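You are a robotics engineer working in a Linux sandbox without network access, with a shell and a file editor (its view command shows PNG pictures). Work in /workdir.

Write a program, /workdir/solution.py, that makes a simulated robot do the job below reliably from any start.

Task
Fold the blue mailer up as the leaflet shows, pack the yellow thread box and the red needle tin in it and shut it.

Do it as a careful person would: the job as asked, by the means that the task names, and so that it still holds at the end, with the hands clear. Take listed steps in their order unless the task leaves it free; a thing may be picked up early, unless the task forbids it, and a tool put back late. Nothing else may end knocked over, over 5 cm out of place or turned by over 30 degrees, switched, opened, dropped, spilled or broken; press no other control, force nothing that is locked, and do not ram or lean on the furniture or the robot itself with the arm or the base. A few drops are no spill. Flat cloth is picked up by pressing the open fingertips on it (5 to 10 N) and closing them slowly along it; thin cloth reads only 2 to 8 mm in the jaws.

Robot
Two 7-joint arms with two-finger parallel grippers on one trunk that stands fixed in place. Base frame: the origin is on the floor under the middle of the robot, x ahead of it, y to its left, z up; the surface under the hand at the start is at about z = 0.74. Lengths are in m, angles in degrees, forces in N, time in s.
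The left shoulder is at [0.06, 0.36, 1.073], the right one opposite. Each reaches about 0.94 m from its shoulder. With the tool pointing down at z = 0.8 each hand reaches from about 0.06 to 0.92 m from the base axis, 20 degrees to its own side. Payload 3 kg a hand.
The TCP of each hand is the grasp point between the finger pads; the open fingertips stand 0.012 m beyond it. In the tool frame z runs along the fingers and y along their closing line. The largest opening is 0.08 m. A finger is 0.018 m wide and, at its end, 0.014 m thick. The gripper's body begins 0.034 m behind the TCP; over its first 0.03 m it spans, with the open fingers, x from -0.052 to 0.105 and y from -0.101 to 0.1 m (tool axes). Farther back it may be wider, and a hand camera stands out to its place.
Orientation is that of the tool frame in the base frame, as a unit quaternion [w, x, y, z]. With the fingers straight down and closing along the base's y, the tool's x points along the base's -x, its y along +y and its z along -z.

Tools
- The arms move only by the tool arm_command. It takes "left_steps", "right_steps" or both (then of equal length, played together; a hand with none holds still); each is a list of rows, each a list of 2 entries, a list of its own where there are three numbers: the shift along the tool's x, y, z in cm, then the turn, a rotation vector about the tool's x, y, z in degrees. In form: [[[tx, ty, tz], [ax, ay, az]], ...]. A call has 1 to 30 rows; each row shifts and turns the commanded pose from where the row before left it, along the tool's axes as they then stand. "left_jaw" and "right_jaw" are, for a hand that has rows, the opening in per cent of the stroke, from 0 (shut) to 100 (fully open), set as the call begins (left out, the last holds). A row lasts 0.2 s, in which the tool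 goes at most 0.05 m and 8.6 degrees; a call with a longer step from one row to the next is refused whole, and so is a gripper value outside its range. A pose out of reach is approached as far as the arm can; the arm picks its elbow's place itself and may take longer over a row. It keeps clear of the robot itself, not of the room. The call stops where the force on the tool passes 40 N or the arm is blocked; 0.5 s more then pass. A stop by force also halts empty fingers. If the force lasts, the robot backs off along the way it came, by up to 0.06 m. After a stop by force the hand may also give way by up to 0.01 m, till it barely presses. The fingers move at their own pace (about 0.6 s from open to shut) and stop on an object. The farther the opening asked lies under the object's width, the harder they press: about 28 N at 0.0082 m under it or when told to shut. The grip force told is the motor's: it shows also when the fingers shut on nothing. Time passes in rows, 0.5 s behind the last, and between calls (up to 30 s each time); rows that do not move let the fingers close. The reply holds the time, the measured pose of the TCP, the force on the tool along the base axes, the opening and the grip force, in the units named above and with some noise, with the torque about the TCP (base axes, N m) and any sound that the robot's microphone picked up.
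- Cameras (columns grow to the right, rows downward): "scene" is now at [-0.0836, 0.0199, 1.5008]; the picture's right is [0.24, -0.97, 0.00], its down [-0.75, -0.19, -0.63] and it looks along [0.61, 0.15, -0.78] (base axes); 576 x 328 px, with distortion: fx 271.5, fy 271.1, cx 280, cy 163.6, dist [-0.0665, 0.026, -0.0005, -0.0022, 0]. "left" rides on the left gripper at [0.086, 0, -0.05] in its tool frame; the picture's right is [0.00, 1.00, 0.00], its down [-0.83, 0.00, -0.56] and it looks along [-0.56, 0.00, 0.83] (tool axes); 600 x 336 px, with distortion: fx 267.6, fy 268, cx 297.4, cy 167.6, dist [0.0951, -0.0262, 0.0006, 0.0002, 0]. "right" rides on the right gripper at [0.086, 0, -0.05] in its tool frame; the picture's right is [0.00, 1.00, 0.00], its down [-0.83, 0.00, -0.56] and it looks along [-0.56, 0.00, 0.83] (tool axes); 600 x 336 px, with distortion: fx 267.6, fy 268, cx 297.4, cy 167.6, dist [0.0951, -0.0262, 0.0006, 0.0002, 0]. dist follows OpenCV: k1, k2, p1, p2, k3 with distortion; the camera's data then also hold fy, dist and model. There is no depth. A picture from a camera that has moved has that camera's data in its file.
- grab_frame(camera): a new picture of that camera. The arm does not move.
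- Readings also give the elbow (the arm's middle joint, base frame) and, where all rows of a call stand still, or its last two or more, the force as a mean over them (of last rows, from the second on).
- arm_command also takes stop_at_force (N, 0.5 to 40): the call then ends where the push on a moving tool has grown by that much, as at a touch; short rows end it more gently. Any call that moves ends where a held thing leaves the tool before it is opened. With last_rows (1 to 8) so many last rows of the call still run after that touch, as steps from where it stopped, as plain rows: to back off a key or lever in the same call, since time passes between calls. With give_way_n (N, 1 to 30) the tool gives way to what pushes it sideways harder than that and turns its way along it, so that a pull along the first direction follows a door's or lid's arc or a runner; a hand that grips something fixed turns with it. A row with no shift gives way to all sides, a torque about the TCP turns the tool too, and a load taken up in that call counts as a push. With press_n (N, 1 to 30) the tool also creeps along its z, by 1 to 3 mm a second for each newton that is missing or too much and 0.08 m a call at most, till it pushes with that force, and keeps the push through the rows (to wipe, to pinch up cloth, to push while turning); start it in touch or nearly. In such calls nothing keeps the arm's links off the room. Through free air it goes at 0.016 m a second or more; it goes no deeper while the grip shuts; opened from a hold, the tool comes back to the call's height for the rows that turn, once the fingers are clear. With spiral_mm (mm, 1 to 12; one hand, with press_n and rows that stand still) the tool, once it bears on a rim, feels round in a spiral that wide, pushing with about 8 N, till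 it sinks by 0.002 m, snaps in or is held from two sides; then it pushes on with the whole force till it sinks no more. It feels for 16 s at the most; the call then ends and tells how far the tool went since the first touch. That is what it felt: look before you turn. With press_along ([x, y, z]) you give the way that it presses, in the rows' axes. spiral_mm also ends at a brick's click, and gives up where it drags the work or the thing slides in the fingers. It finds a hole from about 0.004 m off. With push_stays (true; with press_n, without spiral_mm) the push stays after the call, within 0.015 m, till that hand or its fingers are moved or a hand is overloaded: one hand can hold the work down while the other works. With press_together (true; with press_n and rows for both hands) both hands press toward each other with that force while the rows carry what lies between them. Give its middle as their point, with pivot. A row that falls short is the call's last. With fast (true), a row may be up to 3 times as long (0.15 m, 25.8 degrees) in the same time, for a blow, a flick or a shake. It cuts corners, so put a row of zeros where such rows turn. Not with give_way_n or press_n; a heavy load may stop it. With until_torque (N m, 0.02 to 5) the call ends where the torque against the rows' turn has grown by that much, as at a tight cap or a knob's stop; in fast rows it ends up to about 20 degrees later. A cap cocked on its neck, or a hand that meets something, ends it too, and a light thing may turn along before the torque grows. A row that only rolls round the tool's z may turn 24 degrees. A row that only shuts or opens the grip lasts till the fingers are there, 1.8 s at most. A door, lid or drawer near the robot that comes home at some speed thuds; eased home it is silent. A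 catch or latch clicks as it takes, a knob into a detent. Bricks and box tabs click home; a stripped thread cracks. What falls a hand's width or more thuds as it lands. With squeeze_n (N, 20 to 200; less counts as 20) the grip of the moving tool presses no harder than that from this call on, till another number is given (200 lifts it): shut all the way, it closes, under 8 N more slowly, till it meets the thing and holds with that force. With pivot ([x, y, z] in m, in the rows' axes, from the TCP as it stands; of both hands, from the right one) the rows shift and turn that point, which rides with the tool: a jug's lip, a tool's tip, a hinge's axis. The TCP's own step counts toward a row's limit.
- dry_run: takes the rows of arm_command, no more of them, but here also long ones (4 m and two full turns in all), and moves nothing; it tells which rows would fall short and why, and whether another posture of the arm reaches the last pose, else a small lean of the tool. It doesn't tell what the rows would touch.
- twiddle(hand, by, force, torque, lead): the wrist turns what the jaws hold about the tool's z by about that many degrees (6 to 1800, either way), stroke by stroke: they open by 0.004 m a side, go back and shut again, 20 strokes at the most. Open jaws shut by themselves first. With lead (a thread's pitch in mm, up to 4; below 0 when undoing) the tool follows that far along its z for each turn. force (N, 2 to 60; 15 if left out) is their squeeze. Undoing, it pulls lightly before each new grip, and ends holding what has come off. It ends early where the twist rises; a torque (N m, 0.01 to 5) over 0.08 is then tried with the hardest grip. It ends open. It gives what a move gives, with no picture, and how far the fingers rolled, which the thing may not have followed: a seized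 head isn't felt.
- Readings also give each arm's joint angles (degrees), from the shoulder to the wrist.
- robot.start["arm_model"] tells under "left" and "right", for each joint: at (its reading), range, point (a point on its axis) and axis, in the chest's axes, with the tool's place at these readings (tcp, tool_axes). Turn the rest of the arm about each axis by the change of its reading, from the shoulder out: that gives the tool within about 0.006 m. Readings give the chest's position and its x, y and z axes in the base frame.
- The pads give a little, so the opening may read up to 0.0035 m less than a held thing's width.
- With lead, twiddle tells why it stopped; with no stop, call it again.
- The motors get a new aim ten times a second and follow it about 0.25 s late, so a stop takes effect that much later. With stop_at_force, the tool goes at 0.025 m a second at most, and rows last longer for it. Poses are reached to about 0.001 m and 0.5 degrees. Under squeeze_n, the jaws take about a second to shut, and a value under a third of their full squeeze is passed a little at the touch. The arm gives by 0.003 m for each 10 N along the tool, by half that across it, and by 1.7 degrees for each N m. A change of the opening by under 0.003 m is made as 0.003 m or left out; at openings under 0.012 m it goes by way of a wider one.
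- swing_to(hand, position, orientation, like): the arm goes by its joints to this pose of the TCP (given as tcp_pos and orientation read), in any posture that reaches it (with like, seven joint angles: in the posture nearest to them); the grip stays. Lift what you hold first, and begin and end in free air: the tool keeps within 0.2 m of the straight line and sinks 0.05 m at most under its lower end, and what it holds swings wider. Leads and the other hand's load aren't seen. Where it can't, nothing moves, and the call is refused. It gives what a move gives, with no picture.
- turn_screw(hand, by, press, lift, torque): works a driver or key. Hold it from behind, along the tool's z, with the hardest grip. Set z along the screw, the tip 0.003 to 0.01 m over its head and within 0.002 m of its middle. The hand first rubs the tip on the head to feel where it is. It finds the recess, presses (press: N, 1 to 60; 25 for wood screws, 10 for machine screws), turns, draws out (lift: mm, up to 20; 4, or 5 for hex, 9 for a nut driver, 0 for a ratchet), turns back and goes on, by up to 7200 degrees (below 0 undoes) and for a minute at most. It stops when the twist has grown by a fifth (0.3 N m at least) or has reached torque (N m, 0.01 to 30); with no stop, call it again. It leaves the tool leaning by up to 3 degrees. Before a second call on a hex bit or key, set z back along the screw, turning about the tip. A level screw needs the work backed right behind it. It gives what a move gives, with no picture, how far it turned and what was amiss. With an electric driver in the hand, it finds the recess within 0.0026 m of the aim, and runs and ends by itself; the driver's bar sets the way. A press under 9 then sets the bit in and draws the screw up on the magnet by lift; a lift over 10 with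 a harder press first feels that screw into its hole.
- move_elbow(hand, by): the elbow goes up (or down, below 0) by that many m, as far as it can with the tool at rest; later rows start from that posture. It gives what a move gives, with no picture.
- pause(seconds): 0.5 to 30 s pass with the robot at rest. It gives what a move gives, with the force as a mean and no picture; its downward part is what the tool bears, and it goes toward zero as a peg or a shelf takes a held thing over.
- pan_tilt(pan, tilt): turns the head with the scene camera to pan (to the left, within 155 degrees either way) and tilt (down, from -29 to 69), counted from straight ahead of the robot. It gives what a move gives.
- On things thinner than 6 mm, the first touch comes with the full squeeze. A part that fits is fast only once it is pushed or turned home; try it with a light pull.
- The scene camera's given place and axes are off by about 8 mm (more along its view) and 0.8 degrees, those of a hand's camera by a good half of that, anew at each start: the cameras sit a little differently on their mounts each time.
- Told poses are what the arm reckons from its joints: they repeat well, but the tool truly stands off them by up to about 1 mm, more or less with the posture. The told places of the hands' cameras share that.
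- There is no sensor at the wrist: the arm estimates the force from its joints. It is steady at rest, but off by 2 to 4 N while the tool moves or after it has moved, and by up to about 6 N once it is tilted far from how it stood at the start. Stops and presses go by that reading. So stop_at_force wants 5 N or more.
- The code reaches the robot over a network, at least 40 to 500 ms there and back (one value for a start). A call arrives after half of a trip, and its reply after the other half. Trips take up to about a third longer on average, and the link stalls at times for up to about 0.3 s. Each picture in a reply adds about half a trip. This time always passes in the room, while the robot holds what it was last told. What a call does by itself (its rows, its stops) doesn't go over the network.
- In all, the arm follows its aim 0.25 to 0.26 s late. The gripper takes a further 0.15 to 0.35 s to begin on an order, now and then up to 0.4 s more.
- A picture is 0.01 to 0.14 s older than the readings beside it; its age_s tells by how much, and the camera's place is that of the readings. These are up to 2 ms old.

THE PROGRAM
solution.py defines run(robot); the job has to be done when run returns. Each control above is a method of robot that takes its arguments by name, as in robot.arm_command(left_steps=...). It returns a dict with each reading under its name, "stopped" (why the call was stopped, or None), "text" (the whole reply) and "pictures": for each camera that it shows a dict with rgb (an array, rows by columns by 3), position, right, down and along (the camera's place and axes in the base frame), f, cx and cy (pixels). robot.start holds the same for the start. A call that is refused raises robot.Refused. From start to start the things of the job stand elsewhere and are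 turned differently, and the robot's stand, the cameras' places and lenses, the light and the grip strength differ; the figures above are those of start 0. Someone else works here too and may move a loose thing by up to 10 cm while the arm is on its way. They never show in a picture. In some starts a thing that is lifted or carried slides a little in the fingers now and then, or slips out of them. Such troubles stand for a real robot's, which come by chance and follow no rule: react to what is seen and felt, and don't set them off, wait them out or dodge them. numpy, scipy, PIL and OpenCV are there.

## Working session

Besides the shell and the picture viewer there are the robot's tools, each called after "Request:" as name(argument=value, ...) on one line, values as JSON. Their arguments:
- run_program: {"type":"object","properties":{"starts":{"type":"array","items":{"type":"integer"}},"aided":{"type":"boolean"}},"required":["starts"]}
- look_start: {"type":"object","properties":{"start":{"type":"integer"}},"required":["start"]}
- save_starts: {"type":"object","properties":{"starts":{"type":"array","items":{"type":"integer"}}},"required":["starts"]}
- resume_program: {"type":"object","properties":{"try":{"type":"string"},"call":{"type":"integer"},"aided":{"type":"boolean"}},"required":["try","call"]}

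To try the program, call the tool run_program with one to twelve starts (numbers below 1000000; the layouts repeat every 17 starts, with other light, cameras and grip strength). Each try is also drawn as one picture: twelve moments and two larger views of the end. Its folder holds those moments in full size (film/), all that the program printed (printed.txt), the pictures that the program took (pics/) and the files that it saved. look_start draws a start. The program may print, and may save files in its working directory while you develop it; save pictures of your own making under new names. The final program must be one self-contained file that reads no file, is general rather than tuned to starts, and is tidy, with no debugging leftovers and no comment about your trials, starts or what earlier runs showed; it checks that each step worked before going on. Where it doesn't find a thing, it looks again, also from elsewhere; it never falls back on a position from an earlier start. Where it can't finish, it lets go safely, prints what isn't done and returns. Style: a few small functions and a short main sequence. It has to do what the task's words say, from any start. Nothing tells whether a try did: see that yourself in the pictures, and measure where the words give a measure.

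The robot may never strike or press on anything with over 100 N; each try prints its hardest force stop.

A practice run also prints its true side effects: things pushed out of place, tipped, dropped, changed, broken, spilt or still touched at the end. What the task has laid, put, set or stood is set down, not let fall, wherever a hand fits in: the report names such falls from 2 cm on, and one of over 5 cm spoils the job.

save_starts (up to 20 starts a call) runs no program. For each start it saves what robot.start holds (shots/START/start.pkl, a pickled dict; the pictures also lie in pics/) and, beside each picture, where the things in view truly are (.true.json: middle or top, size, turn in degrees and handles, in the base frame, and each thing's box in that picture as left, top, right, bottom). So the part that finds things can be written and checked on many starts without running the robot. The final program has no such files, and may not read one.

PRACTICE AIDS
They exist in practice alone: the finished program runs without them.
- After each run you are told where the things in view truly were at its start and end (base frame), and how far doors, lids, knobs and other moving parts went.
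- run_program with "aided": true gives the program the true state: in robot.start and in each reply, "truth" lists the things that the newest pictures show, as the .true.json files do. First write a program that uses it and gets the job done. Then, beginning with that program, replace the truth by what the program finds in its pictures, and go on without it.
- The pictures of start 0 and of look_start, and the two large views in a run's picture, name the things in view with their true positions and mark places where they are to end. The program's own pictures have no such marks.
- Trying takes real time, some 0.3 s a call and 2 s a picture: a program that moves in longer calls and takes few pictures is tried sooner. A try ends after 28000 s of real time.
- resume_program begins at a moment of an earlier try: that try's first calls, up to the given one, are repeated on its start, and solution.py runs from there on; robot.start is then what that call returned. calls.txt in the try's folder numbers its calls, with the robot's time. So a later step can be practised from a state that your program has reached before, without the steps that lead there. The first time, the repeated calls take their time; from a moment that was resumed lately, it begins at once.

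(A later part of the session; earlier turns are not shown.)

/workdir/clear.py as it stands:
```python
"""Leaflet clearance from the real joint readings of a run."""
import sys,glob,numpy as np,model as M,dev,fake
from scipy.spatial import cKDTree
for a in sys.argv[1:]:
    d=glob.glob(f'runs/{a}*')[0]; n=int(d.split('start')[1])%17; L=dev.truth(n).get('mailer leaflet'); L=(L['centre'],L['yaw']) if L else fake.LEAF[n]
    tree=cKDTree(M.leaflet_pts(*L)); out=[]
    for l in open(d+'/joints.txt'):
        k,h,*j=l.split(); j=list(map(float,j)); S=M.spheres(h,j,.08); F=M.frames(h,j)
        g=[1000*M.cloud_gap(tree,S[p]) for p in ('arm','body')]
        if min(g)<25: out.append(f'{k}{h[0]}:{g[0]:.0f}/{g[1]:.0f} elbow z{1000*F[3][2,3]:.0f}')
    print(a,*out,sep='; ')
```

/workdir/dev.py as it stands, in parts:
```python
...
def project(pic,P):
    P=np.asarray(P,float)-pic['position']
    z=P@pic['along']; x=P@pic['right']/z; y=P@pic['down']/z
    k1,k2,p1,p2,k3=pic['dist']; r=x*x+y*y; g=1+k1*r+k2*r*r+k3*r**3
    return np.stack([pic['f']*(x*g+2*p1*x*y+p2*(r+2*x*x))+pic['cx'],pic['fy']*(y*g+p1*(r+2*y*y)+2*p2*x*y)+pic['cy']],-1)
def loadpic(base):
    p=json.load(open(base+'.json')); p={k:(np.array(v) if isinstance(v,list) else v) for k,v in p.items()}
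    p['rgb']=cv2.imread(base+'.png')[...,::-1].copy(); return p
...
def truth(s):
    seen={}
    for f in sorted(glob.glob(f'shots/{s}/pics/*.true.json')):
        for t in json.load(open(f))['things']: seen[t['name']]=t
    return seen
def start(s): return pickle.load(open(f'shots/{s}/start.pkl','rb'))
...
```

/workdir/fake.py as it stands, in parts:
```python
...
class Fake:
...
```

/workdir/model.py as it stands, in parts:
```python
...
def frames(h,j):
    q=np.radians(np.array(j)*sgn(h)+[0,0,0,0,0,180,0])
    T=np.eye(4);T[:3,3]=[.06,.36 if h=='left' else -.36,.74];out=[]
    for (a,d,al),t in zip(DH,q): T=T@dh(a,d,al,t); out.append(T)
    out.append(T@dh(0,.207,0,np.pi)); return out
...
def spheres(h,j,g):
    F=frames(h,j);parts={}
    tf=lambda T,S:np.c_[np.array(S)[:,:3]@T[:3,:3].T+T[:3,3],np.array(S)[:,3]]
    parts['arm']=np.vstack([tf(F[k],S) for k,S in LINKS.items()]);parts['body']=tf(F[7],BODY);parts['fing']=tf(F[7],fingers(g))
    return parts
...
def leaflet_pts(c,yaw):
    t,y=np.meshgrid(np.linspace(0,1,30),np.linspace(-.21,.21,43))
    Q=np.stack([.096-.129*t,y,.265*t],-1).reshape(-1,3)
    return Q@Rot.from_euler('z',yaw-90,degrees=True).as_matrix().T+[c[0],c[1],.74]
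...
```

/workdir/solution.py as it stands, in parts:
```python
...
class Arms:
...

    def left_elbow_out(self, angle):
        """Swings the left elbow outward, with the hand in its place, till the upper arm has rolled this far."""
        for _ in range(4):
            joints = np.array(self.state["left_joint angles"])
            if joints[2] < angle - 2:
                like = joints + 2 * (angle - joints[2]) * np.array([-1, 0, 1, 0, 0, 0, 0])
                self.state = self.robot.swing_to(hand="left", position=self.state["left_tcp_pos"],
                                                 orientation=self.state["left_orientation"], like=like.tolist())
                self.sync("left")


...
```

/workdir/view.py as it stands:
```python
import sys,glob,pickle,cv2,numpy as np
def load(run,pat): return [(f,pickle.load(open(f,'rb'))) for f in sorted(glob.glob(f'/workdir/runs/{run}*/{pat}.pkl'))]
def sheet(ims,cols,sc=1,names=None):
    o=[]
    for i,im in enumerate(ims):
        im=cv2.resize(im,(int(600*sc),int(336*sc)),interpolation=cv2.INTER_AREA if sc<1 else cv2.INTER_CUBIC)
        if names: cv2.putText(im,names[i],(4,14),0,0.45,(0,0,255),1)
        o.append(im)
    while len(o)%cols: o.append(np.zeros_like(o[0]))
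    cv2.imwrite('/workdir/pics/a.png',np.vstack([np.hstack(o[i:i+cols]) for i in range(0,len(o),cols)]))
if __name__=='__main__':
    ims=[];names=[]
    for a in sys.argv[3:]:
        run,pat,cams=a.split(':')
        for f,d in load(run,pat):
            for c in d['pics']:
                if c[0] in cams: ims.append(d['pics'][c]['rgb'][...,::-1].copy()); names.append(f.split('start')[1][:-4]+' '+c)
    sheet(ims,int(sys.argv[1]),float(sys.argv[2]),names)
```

```bash
cd /workdir; python - <<'E'
import numpy as np, model as M, fake, re
f=fake.Fake(13)
for l in open('runs/070_start13/printed.txt'):
    m=re.match(r'(.*?) (\d+\.\d) \[(.*?)\]',l)
    if m:
        j=np.array(eval(m[3])); S=M.spheres('left',j,.08); o=[]
        for p in ('arm','body'):
            d=f.leaf.query(S[p][:,:3])[0]-S[p][:,3]; o.append((round(1000*d.min()),int(d.argmin())))
        print(m[1],o)
E
for r in 066_start13 066_start12 066_start4 065_start13; do python clear.py $r | cut -c1-600; done; tail -12 runs/066_start13/log.txt; tail -5 runs/066_start13/printed.txt
```

```text
hover [(62, 29), (60, 496)]
swing 24 [(68, 29), (61, 496)]
swing 24 [(68, 29), (60, 496)]
low [(39, 29), (34, 496)]
away [(277, 20), (217, 11)]
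lid [(50, 29), (42, 496)]
swing 24 [(49, 29), (42, 496)]
flap [(124, 29), (81, 11)]
swing 24 [(120, 29), (81, 11)]
back [(122, 20), (135, 11)]
swing 47 [(122, 20), (135, 11)]
swing 47 [(122, 20), (135, 11)]
back low [(82, 20), (95, 11)]
swing 0 [(85, 22), (95, 11)]
066_start13
066_start12; 49l:24/36 elbow z1179; 53l:21/33 elbow z1174; 54l:21/34 elbow z1173; 55l:21/34 elbow z1173; 57l:14/22 elbow z1216; 70l:56/22 elbow z1222; 74l:53/21 elbow z1218; 75l:52/20 elbow z1217; 76l:53/20 elbow z1217; 77l:52/20 elbow z1217; 79l:54/21 elbow z1216; 82l:53/20 elbow z1216; 127l:59/17 elbow z1300; 337l:16/31 elbow z1224; 338l:18/32 elbow z1216; 339l:19/33 elbow z1213
066_start4; 115l:100/22 elbow z1272; 188r:21/42 elbow z1314
065_start13; 18l:0/54 elbow z1148; 19l:-1/56 elbow z1144; 20l:-1/56 elbow z1142; 21l:-1/57 elbow z1142; 22l:-1/57 elbow z1142; 23l:-1/56 elbow z1142; 24l:-1/56 elbow z1143; 25l:-2/57 elbow z1143; 27l:-1/57 elbow z1142; 29l:-1/57 elbow z1142; 31l:-2/56 elbow z1142; 33l:-1/57 elbow z1142; 34l:-2/56 elbow z1142; 35l:13/56 elbow z1168; 37l:18/16 elbow z1222
  3 TRUE look [ 687. -242.    1.] dyaw 7 tilt 0 
L [439. 125. 873.] [163.0, 248.0]
== front
  4    4s L -31.3,228.5,300.7 f1,0,3 g79.9 R -169.1,-5.2,270.8 f1,2,0 g79.9 
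  7 TRUE cal1 [0. 0. 1.] dyaw 0 tilt 0 
  8    8s L 17.2,151.8,270.8 f1,2,2 g79.9 R -50.7,-170.1,270.7 f2,-1,2 g79.9 
 11 TRUE cal2 [0. 0. 1.] dyaw 0 tilt 0 
== front
 12   13s L -44.9,49.6,64.7 f1,-0,3 g79.9 STOP row 16 (left hand): the arm was blocked
TROUBLE stopped in row 16 (left hand): the arm was blocked; the commanded pose is now the measured one
```

View /workdir/runs/070_start13/film.png

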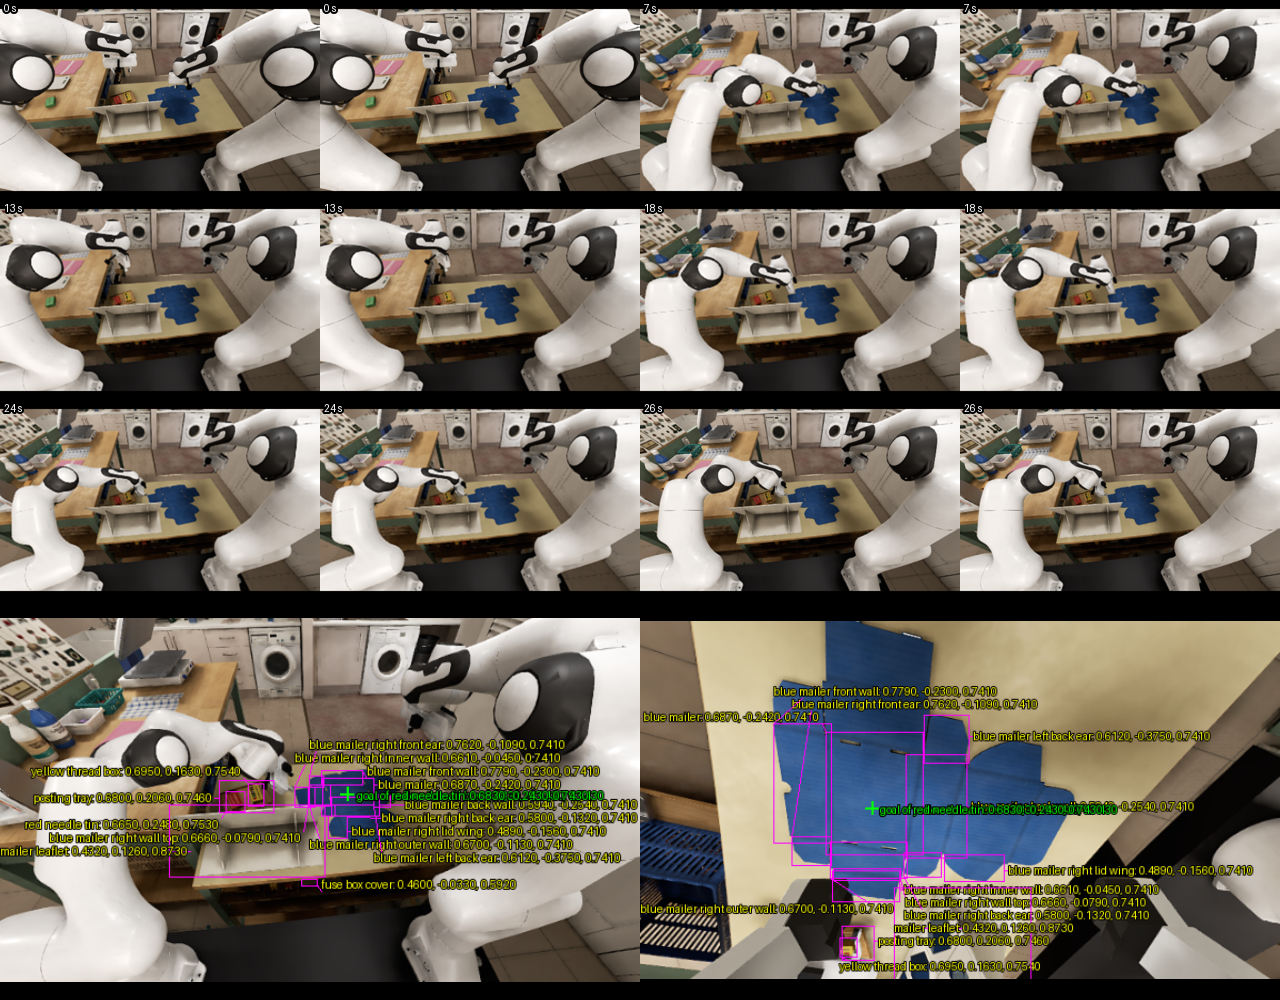

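```bash
cd /workdir; python - <<'E'
import view,numpy as np, model as M, fake
for run in ('066_start13','066_start12','066_start4','066_start5','066_start7','066_start16'):
    last=None;o=[]
    for f,d in view.load(run,'v*'):
        t=d['things'].get('mailer leaflet')
        if t and (t['centre'],t['yaw'])!=last: last=(t['centre'],t['yaw']); o.append((f.split('/')[-1][:-4],*last))
    print(run,o)
f=fake.Fake(13)
for l in open('runs/066_start13/joints.txt'):
    k,h,*j=l.split(); j=np.array(j,float); S=M.spheres(h,j,.08)
    print(k,h,j,[round(1000*(f.leaf.query(S[p][:,:3])[0]-S[p][:,3]).min()) for p in ('arm','body')])
E
cat runs/070_start13/calls.txt | cut -c1-200
```

```text
066_start13 [('v003_look', [0.439, 0.125, 0.873], 91.0)]
066_start12 [('v003_look', [0.444, 0.178, 0.873], 89.0), ('v229_item', [0.432, 0.19, 0.873], 87.0)]
066_start4 [('v003_look', [0.372, 0.085, 0.873], 90.0), ('v186_raised', [0.369, 0.088, 0.873], 89.0)]
066_start5 [('v003_look', [0.373, 0.285, 0.873], 92.0)]
066_start7 [('v003_look', [0.322, 0.085, 0.873], 90.0)]
066_start16 [('v003_look', [0.321, 0.229, 0.873], 91.0)]
4 left [ 19.6  25.7  17.5  86.9  -8.1  68.5 -51.7] [243, 147]
4 right [  8.4 -10.2   2.8 137.9   0.8  52.    0.7] [205, 129]
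8 left [ 25.9  49.2  18.5  53.  -14.1  79.7 -69.3] [154, 184]
8 right [  -0.3   11.6   -5.5  110.9    1.5   57.5 -106.7] [322, 366]
12 left [ 41.6  55.5   3.1  78.9 -10.6  23.9  13.5] [38, 46]
1 3.7 s arm_command
2 7.0 s arm_command
3 8.0 s swing_to
4 9.0 s swing_to
5 10.2 s arm_command
6 12.9 s arm_command
7 15.3 s arm_command
8 16.3 s swing_to
9 18.1 s arm_command
10 19.3 s swing_to
11 20.9 s arm_command
12 21.8 s swing_to
13 22.7 s swing_to
14 24.0 s arm_command
15 25.7 s swing_to
```

```bash
cd /workdir; python - <<'E'
import runpy,check,numpy as np,model as M
f=check.F2(13)
r0=f.reply
def rep():
    r=r0(); r['left_elbow']=[0,0,0]; print('   ',{k:round(v) for k,v in f.res.get(f.stage,{}).items() if 'leaf' in k and k[0]!='@'},f.res.get(f.stage,{}).get('@Lleaf')); f.stage+='x'; return r
f.reply=rep
runpy.run_path('runs/070_start13/solution.py')['run'](f)
E
```

```text
    {'Rleaf': 100} None
    {'Lleaf': 60} [174,-321,142]
hover 7.2 [np.float64(37.00869955453318), np.float64(46.699905719389854), np.float64(9.961761961281992), np.float64(83.9992204652547), np.float64(-12.901951709277135), np.float64(30.107501569520263), np.float64(7.69411027748155)] [0 0 0] [ 616.  -199.7  871.2]
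    {} None
swing 24 7.2 [np.float64(31.43321395012882), np.float64(47.78116282278434), np.float64(16.94037606587317), np.float64(83.53810450674409), np.float64(-21.6396185932257), np.float64(31.259930142847978), np.float64(12.557265594618013)] [0 0 0] [ 616.  -199.7  871.2]
    {} None
swing 24 7.2 [np.float64(29.17607351229951), np.float64(48.39396284833058), np.float64(19.844235699966728), np.float64(83.29557658630155), np.float64(-25.21546386690572), np.float64(31.90504327831305), np.float64(14.482672369264613)] [0 0 0] [ 616.  -199.7  871.2]
    {'Lleaf': 34} [173,-322,71]
low 8.4 [np.float64(31.355355045164547), np.float64(55.70803303477054), np.float64(16.84121375840227), np.float64(80.8283882829554), np.float64(-26.65668383156249), np.float64(26.75308763166855), np.float64(15.63267677119357)] [0 0 0] [ 615. -200.  800.]
    {'Lleaf': 43} [181,-287,95]
away 11.2 [np.float64(-2.329396004649162), np.float64(24.928148650307058), np.float64(24.869548251361003), np.float64(89.5466942312002), np.float64(-11.024683971930921), np.float64(67.96179377478371), np.float64(-35.34840711861781)] [0 0 0] [ 700.  150. 1040.]
    {'Lleaf': 41} [138,-311,141]
lid 13.799999999999999 [np.float64(27.758479471725835), np.float64(43.37165684316171), np.float64(20.84902567719307), np.float64(93.0624169269425), np.float64(-17.028675770333866), np.float64(27.231544890433884), np.float64(-5.229854027780916)] [0 0 0] [ 580. -190.  870.]
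    {} None
swing 24 13.799999999999999 [np.float64(26.91536570867119), np.float64(43.61739888347657), np.float64(21.82691493936367), np.float64(92.98473418672606), np.float64(-18.337427543502166), np.float64(27.410452241154328), np.float64(-4.442537035966286)] [0 0 0] [ 580. -190.  870.]
    {'Lleaf': 56} [179,-230,141]
flap 15.6 [np.float64(0.16224473181917146), np.float64(45.04286245030079), np.float64(37.64274908789624), np.float64(96.58834641782929), np.float64(-13.29321111062448), np.float64(36.17523239735644), np.float64(-53.237601164513144)] [0 0 0] [645. -55. 870.]
    {} None
swing 24 15.6 [np.float64(5.755033121353918), np.float64(42.345234079542976), np.float64(31.031764249554413), np.float64(96.82446925035929), np.float64(-4.719124689216069), np.float64(35.503838633985374), np.float64(-58.40945955229816)] [0 0 0] [645. -55. 870.]
    {'Lleaf': 96} [219,-161,145]
back 17.2 [np.float64(-16.184891029966423), np.float64(51.5460124113462), np.float64(48.066726620256134), np.float64(96.77966803894836), np.float64(11.12721042729592), np.float64(31.049595011489586), np.float64(-84.53565215266985)] [0 0 0] [700.  -2. 890.]
    {} None
swing 47 17.2 [np.float64(-16.184891029966423), np.float64(51.5460124113462), np.float64(48.066726620256134), np.float64(96.77966803894836), np.float64(11.12721042729592), np.float64(31.049595011489586), np.float64(-84.53565215266985)] [0 0 0] [700.  -2. 890.]
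    {} None
swing 47 17.2 [np.float64(-16.184891029966423), np.float64(51.5460124113462), np.float64(48.066726620256134), np.float64(96.77966803894836), np.float64(11.12721042729592), np.float64(31.049595011489586), np.float64(-84.53565215266985)] [0 0 0] [700.  -2. 890.]
    {'Lleaf': 95} [260,-118,68]
back low 18.599999999999998 [np.float64(-12.629284351082546), np.float64(60.97165685881696), np.float64(44.14983818364697), np.float64(93.41316765504763), np.float64(10.795417322504152), np.float64(26.127392701829354), np.float64(-89.72168090128197)] [0 0 0] [700.  -2. 800.]
    {} None
swing 0 18.599999999999998 [np.float64(6.667925321412628), np.float64(51.17867863836176), np.float64(21.07703510664951), np.float64(90.62425145674094), np.float64(46.544556315447586), np.float64(34.32205240401996), np.float64(-109.72073415951519)] [0 0 0] [700.  -2. 800.]
```

```bash
cd /workdir; ls runs/070_start13/film; python - <<'E'
import cv2,glob,numpy as np
fs=sorted(glob.glob('/workdir/runs/070_start13/film/*.png'))
ims=[cv2.imread(f) for f in fs]
print([i.shape for i in ims][:3])
h,w=ims[0].shape[:2]
o=[cv2.resize(i[int(h*.3):int(h*.85),int(w*.22):int(w*.66)],None,fx=1.6,fy=1.6,interpolation=cv2.INTER_CUBIC) for i in ims[:12:2]]
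cv2.imwrite('/workdir/pics/a.png',np.vstack([np.hstack(o[:3]),np.hstack(o[3:6])]))
E
```

```text
00_0s.png
01_0s.png
02_7s.png
03_7s.png
04_13s.png
05_13s.png
06_18s.png
07_18s.png
08_24s.png
09_24s.png
10_26s.png
11_26s.png
[(400, 640, 3), (400, 640, 3), (400, 640, 3)]
```

View /workdir/pics/a.png

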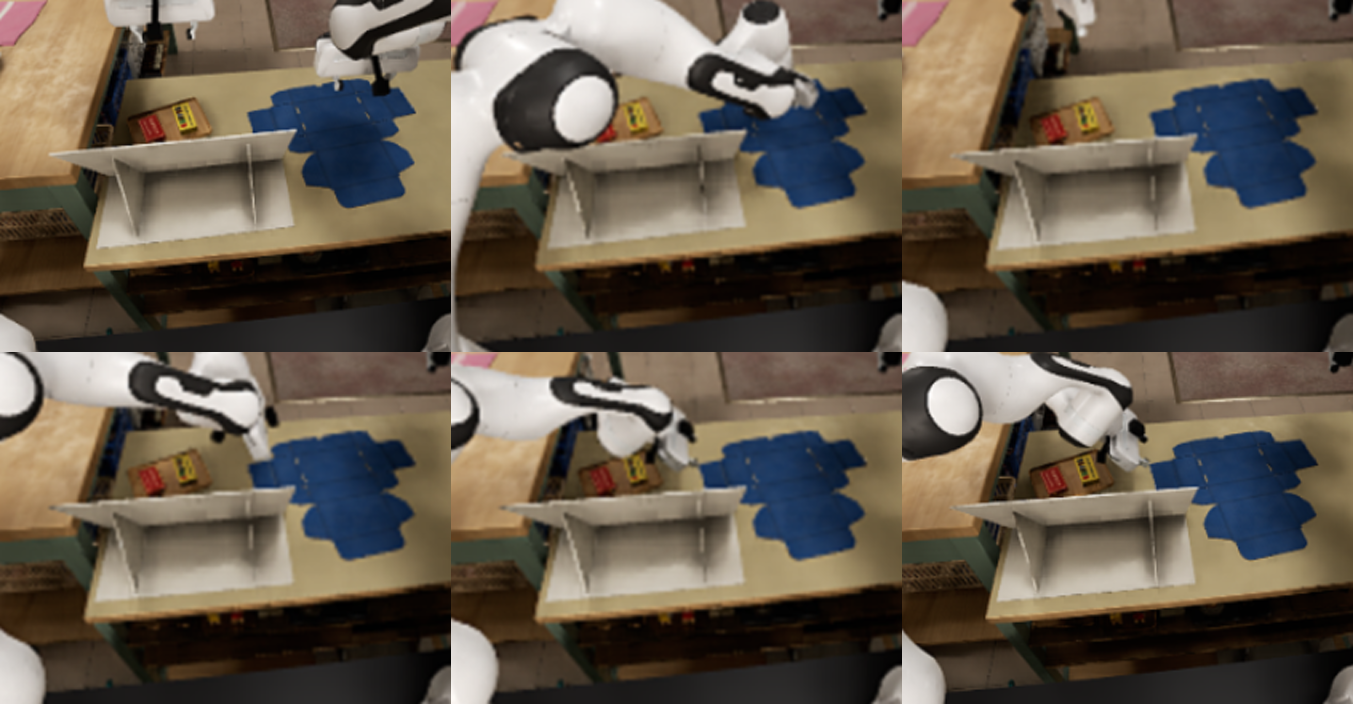

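```bash
cd /workdir; python - <<'E'
import dev,cv2,glob,numpy as np
print(dev.truth(13)['mailer leaflet']); print(dev.truth(0)['mailer leaflet'])
fs=sorted(glob.glob('/workdir/runs/070_start13/film/*.png'))
ims=[cv2.imread(f,0).astype(np.float32) for f in fs]
ref=ims[0][240:275,195:320]
for f,i in zip(fs,ims): print(f[-10:],cv2.phaseCorrelate(ref,i[240:275,195:320]))
E
```

```text
{'name': 'mailer leaflet', 'centre': [0.439, 0.125, 0.873], 'size': [0.42, 0.193, 0.265], 'yaw': 91.0, 'tilt': 0, 'foot_top_z': [0.74, 1.005], 'box': [153, 164, 293, 233]}
{'name': 'mailer leaflet', 'centre': [0.344, 0.28, 0.873], 'size': [0.42, 0.193, 0.265], 'yaw': 90.0, 'tilt': 0, 'foot_top_z': [0.74, 1.005], 'box': [140, 140, 305, 234]}
/00_0s.png ((0.5, 0.0), 1.0)
/01_0s.png ((0.5, 0.0), 1.0)
/02_7s.png ((0.34111293047831737, 0.5063845605423971), 0.6618050121731228)
/03_7s.png ((0.34111293047831737, 0.5063845605423971), 0.6618050121731228)
04_13s.png ((0.013094520009708788, 0.050954930327119285), 0.7703877152336969)
05_13s.png ((0.013094520009708788, 0.050954930327119285), 0.7703877152336969)
06_18s.png ((0.02634937559773931, 0.05010682017860191), 0.7700953356424968)
07_18s.png ((0.02634937559773931, 0.05010682017860191), 0.7700953356424968)
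08_24s.png ((0.0658066819586125, 0.12141399702952782), 0.7744411303202311)
09_24s.png ((0.0658066819586125, 0.12141399702952782), 0.7744411303202311)
10_26s.png ((0.07493925224476072, -0.10184266369461525), 0.8745824508666992)
11_26s.png ((0.07493925224476072, -0.10184266369461525), 0.8745824508666992)
```

```bash
cd /workdir; grep -n "def hold_down" -A12 runs/066_start13/solution.py; grep -n "def raise_front" -A8 runs/066_start13/solution.py; sed -n 1,60p runs/065_start13/log.txt | cut -c1-170; tail -3 runs/065_start13/printed.txt; grep -E "^(1[0-9]|3[0-9]) left" runs/065_start13/joints.txt | head -12
```

```text
287:def hold_down(arms, box, u, v, axes, gap=80, hand="left", force=20):
288-    travel(arms, 150, {hand: gap}, **{hand: box.pose((u, v, 12), axes)})
289-    arms.robot.true('scene', 'left', 'right', tag='overhold')
290-    feel(arms, hand, box.pose((u, v, 1), axes), step=1.0)
291-    press_down(arms, hand, [arms.aim[hand]] * 7, force, push_stays=True)
292-
293-
294-def drag_near(arms, box, goal):
295-    """The right fingertips press on the flat blank and pull it toward a place."""
296-    hold_down(arms, box, -65, -10, tool(270, 5, 270), hand="right", force=12)
297-    press_down(arms, "right", [arms.shifted("right", 1.35 * (goal.origin - box.origin))], 12, step=6)
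298-    lift_off(arms, "right", (0, 0, 30))
299-    arms.go("right", [watch(goal, 'right')])
353:def raise_front(arms, box, lean):
354-    hold_down(arms, box, -45, 50, tool(135, lean, 135))
355-    crease = Crease(box, (61.5, -45), 0, 270)
356-    crease.kick_up(arms, 62)
357-    arms.go("right", [crease.at(66, 47), crease.at(66, 9, 3)], step=20)
358-    arms.robot.true()
359-    crease.push_over(arms, 122)
360-    arms.robot.true()
361-    arms.go("right", [crease.at(10, 66), crease.at(30, 80)], step=20)
  1 TRUE look [ 687. -242.    1.] dyaw 7 tilt 0 
L [439. 125. 873.] [163.0, 248.0]
== front
  2    3s R 51.3,-189.6,219.9 f0,-1,-0 g79.9 
  3 TRUE look [0. 0. 1.] dyaw 0 tilt 0 
== near
  4    6s R -65.1,-10.0,11.0 f-1,1,-1 g79.9 
  5    9s R -64.6,-10.2,4.0 f0,2,2 g79.9 STOP row 12 (right hand): changed by as much as was asked
  6   11s R -64.5,-10.1,3.7 f-4,2,13 g79.9 
  7   14s R -102.7,-36.3,3.8 f5,4,9 g79.6 
  8   15s R -106.2,-38.1,27.2 f2,0,-1 g79.9 
  9   17s R -14.8,-223.2,220.3 f2,0,-0 g79.9 
 10 TRUE look [-28.  -22.8   2. ] dyaw 0 tilt 0 
== near
 11   20s R -64.4,-9.5,13.1 f1,2,0 g79.9 
 12   23s R -64.6,-9.7,4.1 f1,0,1 g79.9 STOP row 12 (right hand): changed by as much as was asked
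 13   25s R -64.6,-9.6,3.7 f-3,0,13 g79.9 
 14   26s R -76.1,-14.6,3.8 f5,3,9 g79.6 
 15   27s R -79.2,-14.7,28.7 f1,-1,0 g79.9 
 16   29s R 13.2,-201.9,219.0 f2,-0,-1 g79.9 
 17 TRUE look [-9.7 -4.9  2. ] dyaw 0 tilt 0 
== front
 18   34s L -45.3,50.2,12.4 f0,-1,3 g79.9 
 19   36s L -45.1,49.8,6.8 f1,-1,3 g79.9 STOP row 11 (left hand): changed by as much as was asked
 20   38s L -44.5,48.6,6.5 f-1,4,20 g79.9 
 21   42s L -44.4,48.5,6.5 f-1,4,20 g79.9 R 144.5,-45.1,7.6 f-0,1,-0 g0.0 
 22   44s L -44.4,48.5,6.5 f-1,4,20 g79.9 R 144.8,-45.1,0.5 f2,1,2 g0.0 STOP row 7 (right hand): changed by as much as was asked
 23   46s L -44.8,48.3,6.5 f-2,4,20 g79.9 R 138.2,-46.4,0.6 f4,-1,0 g0.0 STOP row 8 (right hand): changed by as much as was asked
edge [ 62.7 -45.    0.5]
 24   47s L -45.6,48.4,6.7 f-4,5,21 g79.9 R 136.5,-46.3,0.6 f12,-4,1 g0.0 
 25   51s L -46.1,48.4,6.7 f-5,3,20 g79.9 R 115.6,-46.3,47.0 f10,-5,3 g0.0 
 26 TRUE  [-1.1 -0.9  1. ] dyaw 0 tilt 0 F=48
 27   53s L -45.4,48.1,6.7 f-3,2,20 g79.9 R 141.9,-43.6,9.0 f-1,-1,2 g0.0 
 28 TRUE  [-0.2 -2.   1. ] dyaw 0 tilt 0 F=20
 29   58s L -45.5,48.0,6.7 f-3,2,19 g79.9 R 51.6,-43.4,47.8 f4,2,5 g0.0 
 30 TRUE  [-1.2 -1.9  1. ] dyaw 0 tilt 0 F=117
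 31   60s L -45.5,48.1,6.7 f-4,2,19 g79.9 R 105.9,-43.4,80.5 f-0,1,-1 g0.0 
 32 TRUE  [-1.2 -1.9  1. ] dyaw 0 tilt 0 F=58
 33   62s L -45.3,47.9,6.7 f-3,2,19 g79.9 R 73.4,-53.2,32.7 f1,2,1 g79.9 
 34   64s L -45.3,47.8,6.7 f-3,3,20 g79.9 R 61.1,-53.8,33.5 f2,-2,4 g2.9 
 35   65s L -44.8,49.8,40.0 f0,-1,1 g79.9 
 36 TRUE  [-1.2 -1.9  2. ] dyaw 0 tilt 0 F=89
== slide
 37   66s L -44.3,95.6,75.4 f1,-1,3 g79.9 STOP row 3 (left hand): the arm was blocked (forearm on something outside)
TROUBLE stopped in row 3 (left hand): the arm was blocked (forearm on something outside); the commanded pose is now the measured one
18 left 42.8 62.1 5.6 75.0 -19.8 22.3 23.3
19 left 42.9 62.9 5.6 74.2 -19.7 22.2 23.3
31 left 43.0 63.2 5.5 74.0 -19.8 21.8 23.1
33 left 43.0 63.2 5.5 73.9 -19.8 21.8 23.1
34 left 43.0 63.3 5.5 73.9 -19.8 21.8 23.2
35 left 42.5 58.6 6.1 76.9 -19.3 23.8 22.8
37 left 39.3 48.2 6.3 91.1 -19.8 19.6 22.1
```

```bash
cd /workdir; python - <<'E'
import cv2,glob,numpy as np
o=[]
for run,idx in (('065_start13',(0,2,4,6,8,11)),):
    fs=sorted(glob.glob(f'/workdir/runs/{run}/film/*.png'))
    for k in idx:
        i=cv2.imread(fs[k]); h,w=i.shape[:2]
        c=cv2.resize(i[int(h*.3):int(h*.85),int(w*.22):int(w*.66)],None,fx=1.6,fy=1.6,interpolation=cv2.INTER_CUBIC); cv2.putText(c,fs[k][-11:-4],(4,14),0,0.5,(0,0,255),1); o.append(c)
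cv2.imwrite('/workdir/pics/a.png',np.vstack([np.hstack(o[:3]),np.hstack(o[3:6])]))
E
```

```text
(no output)
```

View /workdir/pics/a.png

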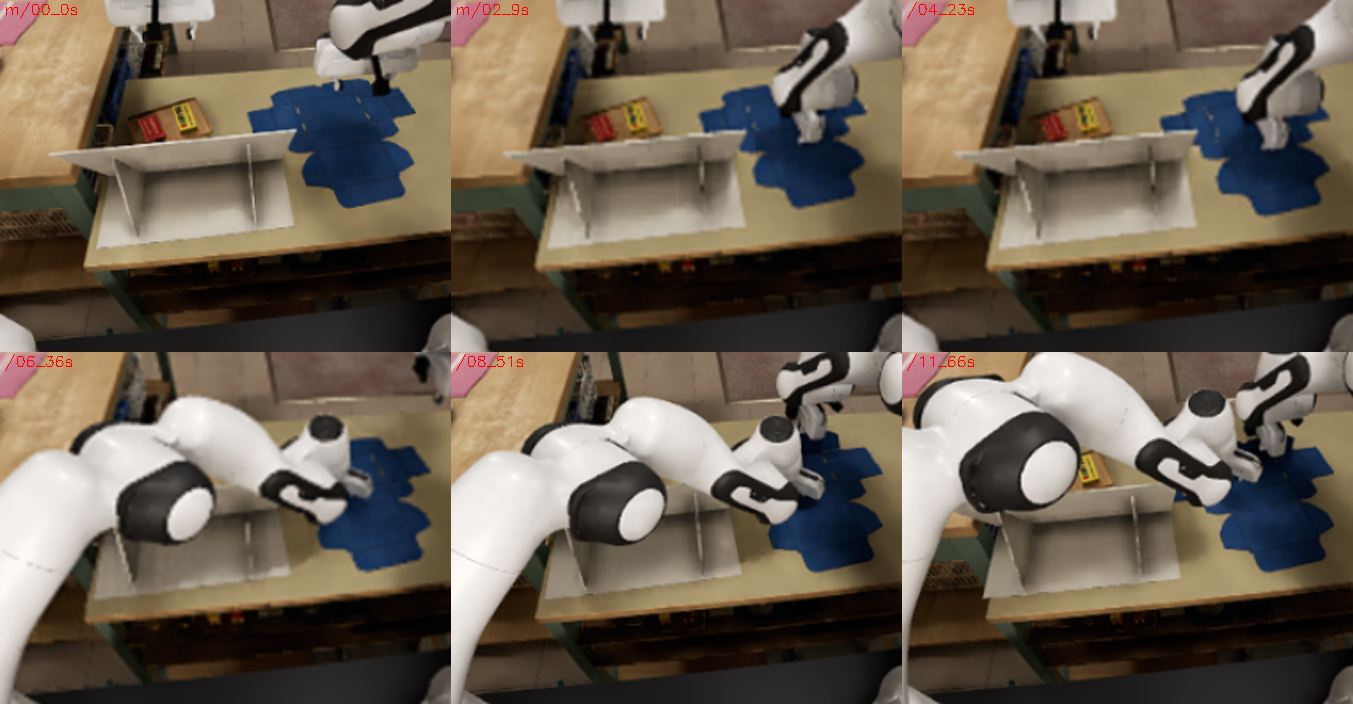

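```bash
cd /workdir; cat > overlay.py <<'E'
import view,dev,cv2,numpy as np,model as M,fake,sys
def joints(run,n):
    J={}
    for l in open(f'runs/{run}/joints.txt'):
        k,h,*j=l.split()
        if int(k)<=n: J[h]=np.array(j,float)
    return J
o=[]
for run,pat in (('066_start12','v0*overhold'),):
  for f,d in view.load(run,pat)[-3:-1]:
    n=int(f.split('/v')[-1][:3]); J=joints(run,n); p=d['pics']['scene']; sc=4
    im=cv2.resize(p['rgb'][...,::-1].copy(),None,fx=sc,fy=sc,interpolation=cv2.INTER_CUBIC)
    p={k:(np.array(v) if isinstance(v,list) else v) for k,v in p.items()}
    S=M.spheres('left',J['left'],.08)
    for s in np.vstack([S['arm'][11:],S['body'][-7:]]):
        q=dev.project(p,s[:3]); z=(s[:3]-p['position'])@p['along']
        cv2.circle(im,tuple(int(v) for v in (q+.5)*sc),int(s[3]/z*p['f']*sc),(0,0,255),1)
    L=d['things']['mailer leaflet']
    for q in dev.project(p,M.leaflet_pts(L['centre'],L['yaw']).reshape(43,30,3)[[0,-1]].reshape(-1,3)): cv2.circle(im,tuple(int(v) for v in (q+.5)*sc),1,(0,255,0),-1)
    o.append(im[250:950,450:1400]); print(f,J['left'])
cv2.imwrite('pics/a.png',np.hstack(o))
E
python overlay.py
```

```text
Traceback (most recent call last):
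  File "/workdir/overlay.py", line 18, in <module>
    L=d['things']['mailer leaflet']
      ~~~~~~~~~~~^^^^^^^^^^^^^^^^^^
KeyError: 'mailer leaflet'
```

View /workdir/pics/a.png

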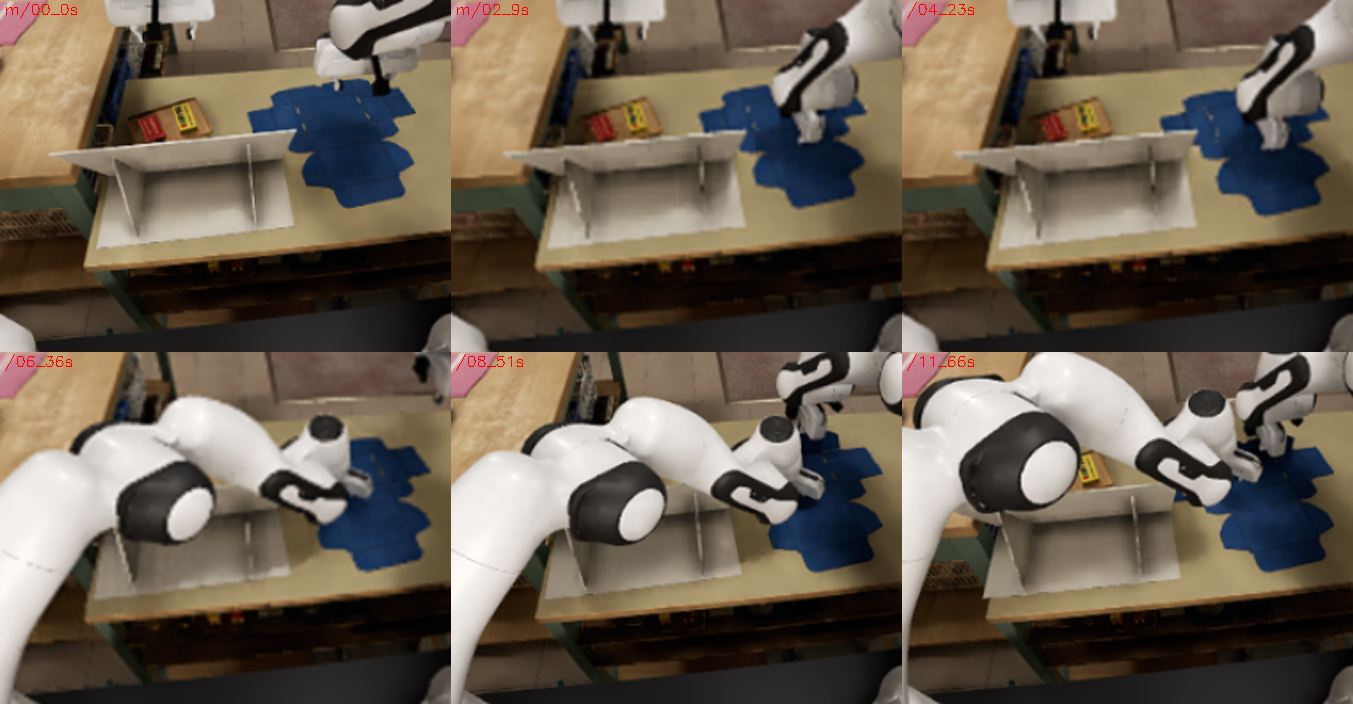

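```bash
cd /workdir; sed -i "s/L=d\['things'\]\['mailer leaflet'\]/L=dev.truth(12)['mailer leaflet']/" overlay.py; python overlay.py
```

```text
/workdir/runs/066_start12/v027_overhold.pkl [ 28.   62.   14.9  75.9  -4.1  25.8 -31.5]
/workdir/runs/066_start12/v052_overhold.pkl [ 30.2  56.7  13.   86.4  -9.2  19.4 -16.2]
```

View /workdir/pics/a.png

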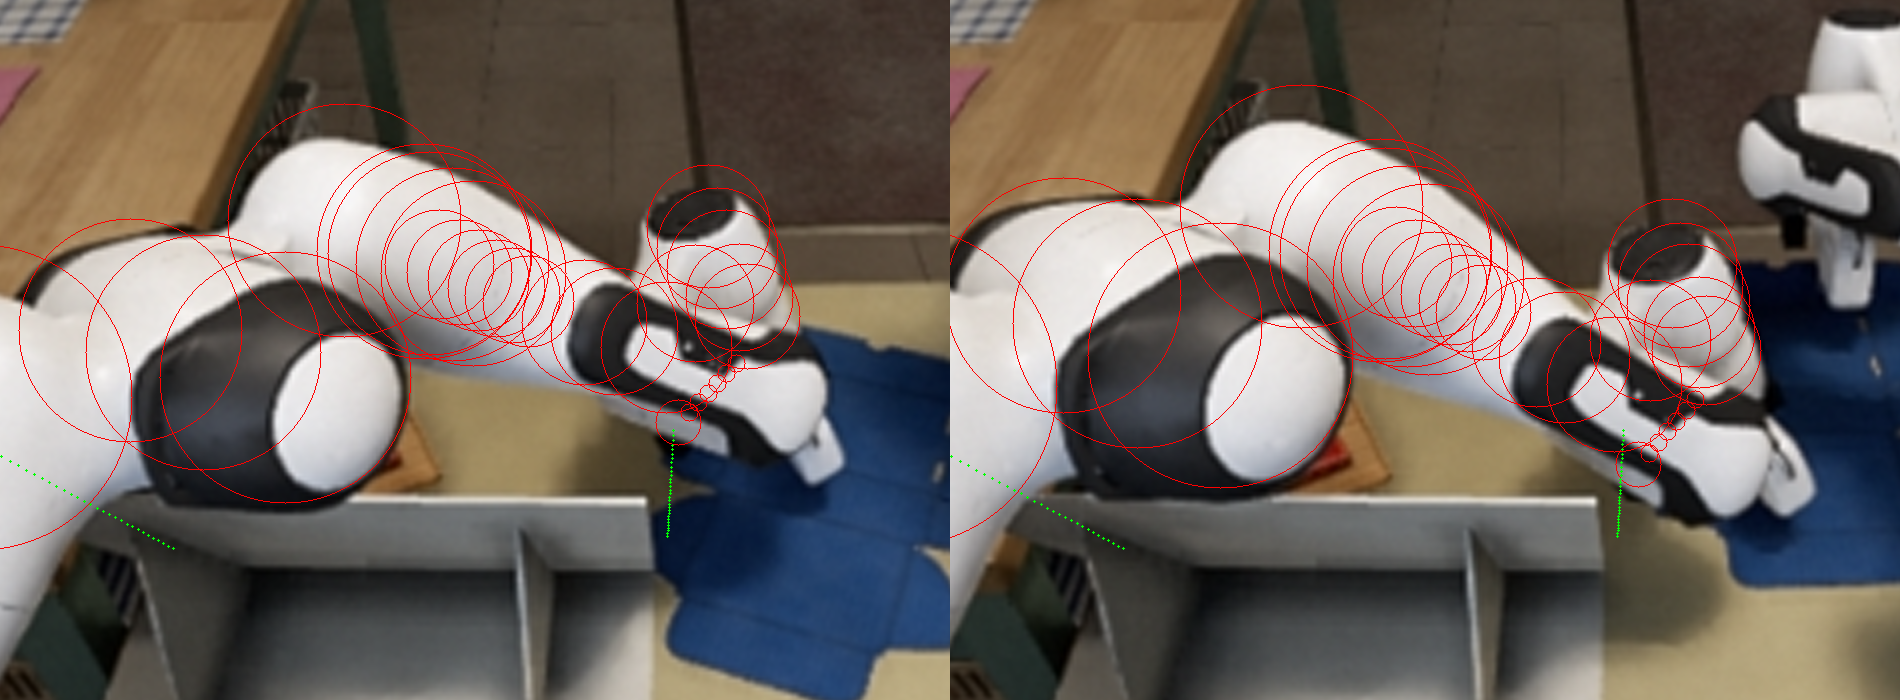

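```bash
cd /workdir; cat > overlay.py <<'E'
import view,dev,cv2,numpy as np,model as M,fake,sys
def joints(run,n):
    J={}
    for l in open(f'runs/{run}/joints.txt'):
        k,h,*j=l.split()
        if int(k)<=n: J[h]=np.array(j,float)
    return J
o=[]
for run,pat,k in (('066_start12','v0*overhold',-3),('066_start4','v0*overhold',0)):
    f,d=view.load(run,pat)[k]
    n=int(f.split('/v')[-1][:3]); J=joints(run,n); p=d['pics']['scene']; sc=3
    im=cv2.resize(p['rgb'][...,::-1].copy(),None,fx=sc,fy=sc,interpolation=cv2.INTER_CUBIC)
    p={k:(np.array(v) if isinstance(v,list) else v) for k,v in p.items()}
    px=lambda P:tuple(int(v) for v in (dev.project(p,P)+.5)*sc)
    F=M.frames('left',J['left'])
    for k,S in M.LINKS.items():
        if k<3: continue
        for s in S:
            c=F[k][:3,:3]@s[:3]+F[k][:3,3]; z=(c-p['position'])@p['along']
            cv2.circle(im,px(c),int(s[3]/z*p['f']*sc),[(255,0,0),(0,0,255),(0,255,255),(255,0,255)][k-3],1)
    for k in range(2,8): cv2.putText(im,str(k),px(F[k][:3,3]),0,.7,(0,255,0),2)
    L=dev.truth(int(run.split('start')[1]))['mailer leaflet']
    for q in M.leaflet_pts(L['centre'],L['yaw']).reshape(43,30,3)[[0,-1]].reshape(-1,3): cv2.circle(im,px(q),1,(0,255,0),-1)
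    o.append(im[150:750,330:1100]); print(f,J['left'],[F[k][:3,3].round(3) for k in range(3,8)])
cv2.imwrite('pics/a.png',np.hstack(o))
s=dev.start(0); print([ (np.round(j['point'],3)) for j in s['arm_model']['left']['joints']] if 'joints' in s['arm_model']['left'] else s['arm_model']['left'])
print([F[:3,3].round(3)-[0,0,1.073] for F in M.frames('left',s['left_joint angles'])])
E
python overlay.py
```

```text
/workdir/runs/066_start12/v027_overhold.pkl [ 28.   62.   14.9  75.9  -4.1  25.8 -31.5] [array([0.329, 0.193, 1.151]), array([ 0.563, -0.034,  0.932]), array([ 0.563, -0.034,  0.932]), array([ 0.632, -0.082,  0.958]), array([ 0.66 , -0.149,  0.764])]
/workdir/runs/066_start4/v015_overhold.pkl [ 35.7  68.2  16.5  66.2 -10.9  25.  -17.9] [array([0.308, 0.153, 1.117]), array([ 0.521, -0.112,  0.919]), array([ 0.521, -0.112,  0.919]), array([ 0.577, -0.171,  0.953]), array([ 0.611, -0.248,  0.764])]
{'at': [0.55, -18.85, 4.26, 151.07, 1.79, 47.64, 3.31], 'range': [[-164.0, 164.0], [-99.0, 99.0], [-164.0, 164.0], [6.0, 174.0], [-164.0, 164.0], [-33.0, 179.0], [-209.0, 119.0]], 'point': [[0.06, 0.36, 0.0], [0.06, 0.36, 0.0], [-0.0421, 0.361, 0.299], [0.0357, 0.3541, 0.3256], [0.3746, 0.3317, 0.1285], [0.3746, 0.3317, 0.1285], [0.4627, 0.3266, 0.0216]], 'axis': [[0.0, 0.0, -1.0], [0.0096, 1.0, 0.0], [0.3231, -0.0031, -0.9464], [0.0798, 0.9965, 0.024], [-0.7389, 0.043, 0.6724], [0.0589, 0.9983, 0.0008], [-0.0019, -0.0007, 1.0]], 'slides': [False, False, False, False, False, False, False], 'tcp': [0.4629, 0.3267, -0.0784], 'tool_axes': [[-1.0, 0.0011, -0.0019], [0.0011, 1.0, 0.0007], [0.0019, 0.0007, -1.0]]}
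[array([0.06, 0.36, 0.  ]), array([0.06, 0.36, 0.  ]), array([-0.042,  0.361,  0.299]), array([0.035, 0.354, 0.326]), array([0.374, 0.331, 0.129]), array([0.374, 0.331, 0.129]), array([0.462, 0.326, 0.129]), array([ 0.463,  0.326, -0.078])]
```

View /workdir/pics/a.png

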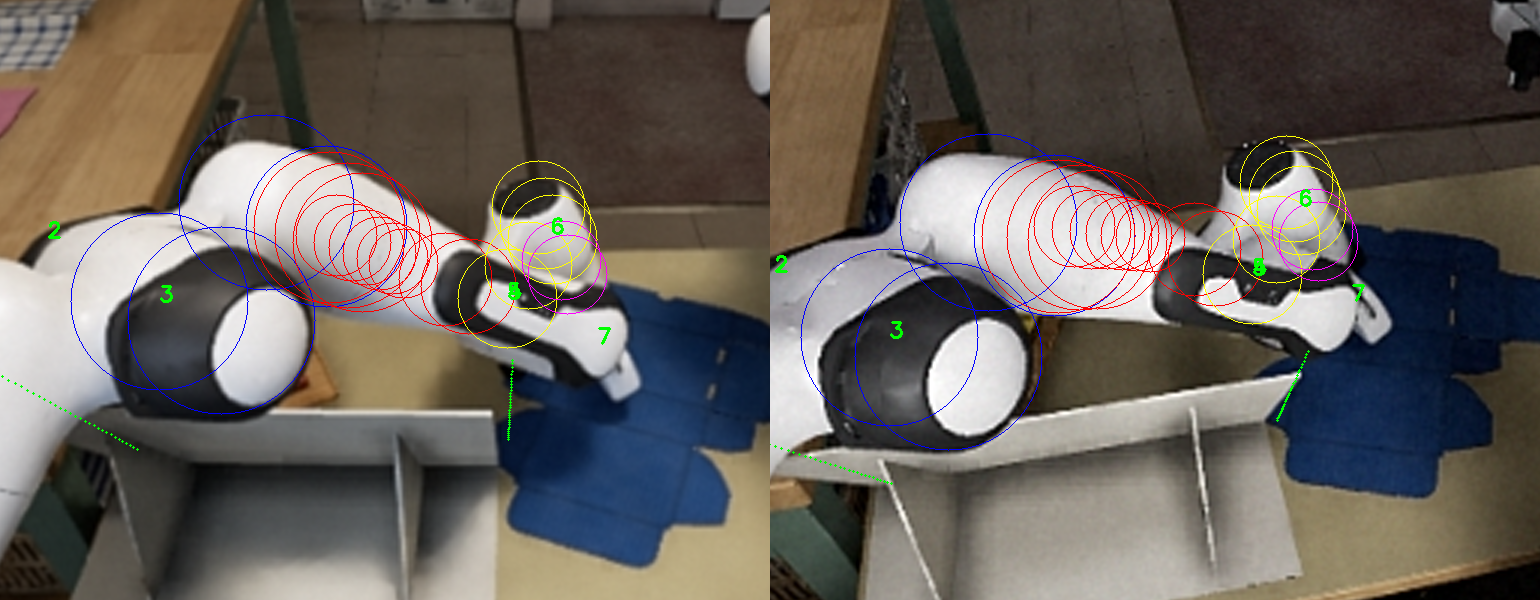

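```bash
cd /workdir; python - <<'E'
import view,dev,numpy as np
for run,k,pxs in (('066_start12',-3,[(492,412)]),('066_start4',0,[(529,375)])):
    f,d=view.load(run,'v0*overhold')[k]; p={k:(np.array(v) if isinstance(v,list) else v) for k,v in d['pics']['scene'].items()}
    L=dev.truth(int(run.split('start')[1]))['mailer leaflet']
    q=(np.array(pxs)+(330,150))/3-.5
    print(run,L['centre'],L['yaw'],(dev.onz(p,q,1.005)-L['centre']).round(3))
import model as M
print(M.leaflet_pts([0,0],90).reshape(43,30,3)[[0,-1]][:,[0,-1]])
E
```

```text
066_start12 [0.444, 0.178, 0.873] 89.0 [[-0.091 -0.191  0.132]]
066_start4 [0.372, 0.085, 0.873] 90.0 [[-0.055 -0.198  0.132]]
[[[ 0.096 -0.21   0.74 ]
  [-0.033 -0.21   1.005]]

 [[ 0.096  0.21   0.74 ]
  [-0.033  0.21   1.005]]]
```

```bash
cd /workdir; python - <<'E'
import dev,cv2,numpy as np,model as M
o=[]
for n in (12,4,13,0,10,7):
    p=dev.loadpic(f'shots/{n}/pics/000_scene'); L=dev.truth(n)['mailer leaflet']; sc=3
    im=cv2.resize(dev.start(n)['pictures']['scene']['rgb'][...,::-1].copy(),None,fx=sc,fy=sc,interpolation=cv2.INTER_CUBIC)
    px=lambda P:tuple(int(v) for v in (dev.project(p,P)+.5)*sc)
    P=M.leaflet_pts(L['centre'],L['yaw']).reshape(43,30,3)
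    for q in P[[0,-1]].reshape(-1,3): cv2.circle(im,px(q),1,(0,255,0),-1)
    for q in P[:,-1]: cv2.circle(im,px(q),1,(0,0,255),-1)
    for q in P[:,0]-[.192,0,0]: cv2.circle(im,px(q),1,(255,0,0),-1)
    c=px(np.array(L['centre'])); o.append(im[c[1]-170:c[1]+190,c[0]-310:c[0]+290]); print(n,L)
cv2.imwrite('pics/a.png',np.vstack([np.hstack(o[:3]),np.hstack(o[3:])]))
E
```

```text
12 {'name': 'mailer leaflet', 'centre': [0.444, 0.178, 0.873], 'size': [0.42, 0.193, 0.265], 'yaw': 89.0, 'tilt': 0, 'foot_top_z': [0.74, 1.005], 'box': [104, 181, 280, 256]}
4 {'name': 'mailer leaflet', 'centre': [0.372, 0.085, 0.873], 'size': [0.42, 0.193, 0.265], 'yaw': 90.0, 'tilt': 0, 'foot_top_z': [0.74, 1.005], 'box': [96, 174, 288, 272]}
13 {'name': 'mailer leaflet', 'centre': [0.439, 0.125, 0.873], 'size': [0.42, 0.193, 0.265], 'yaw': 91.0, 'tilt': 0, 'foot_top_z': [0.74, 1.005], 'box': [153, 164, 293, 233]}
0 {'name': 'mailer leaflet', 'centre': [0.344, 0.28, 0.873], 'size': [0.42, 0.193, 0.265], 'yaw': 90.0, 'tilt': 0, 'foot_top_z': [0.74, 1.005], 'box': [140, 140, 305, 234]}
10 {'name': 'mailer leaflet', 'centre': [0.375, 0.081, 0.873], 'size': [0.42, 0.193, 0.265], 'yaw': 87.0, 'tilt': 0, 'foot_top_z': [0.74, 1.005], 'box': [124, 177, 315, 250]}
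7 {'name': 'mailer leaflet', 'centre': [0.322, 0.085, 0.873], 'size': [0.42, 0.193, 0.265], 'yaw': 90.0, 'tilt': 0, 'foot_top_z': [0.74, 1.005], 'box': [94, 186, 289, 287]}
```

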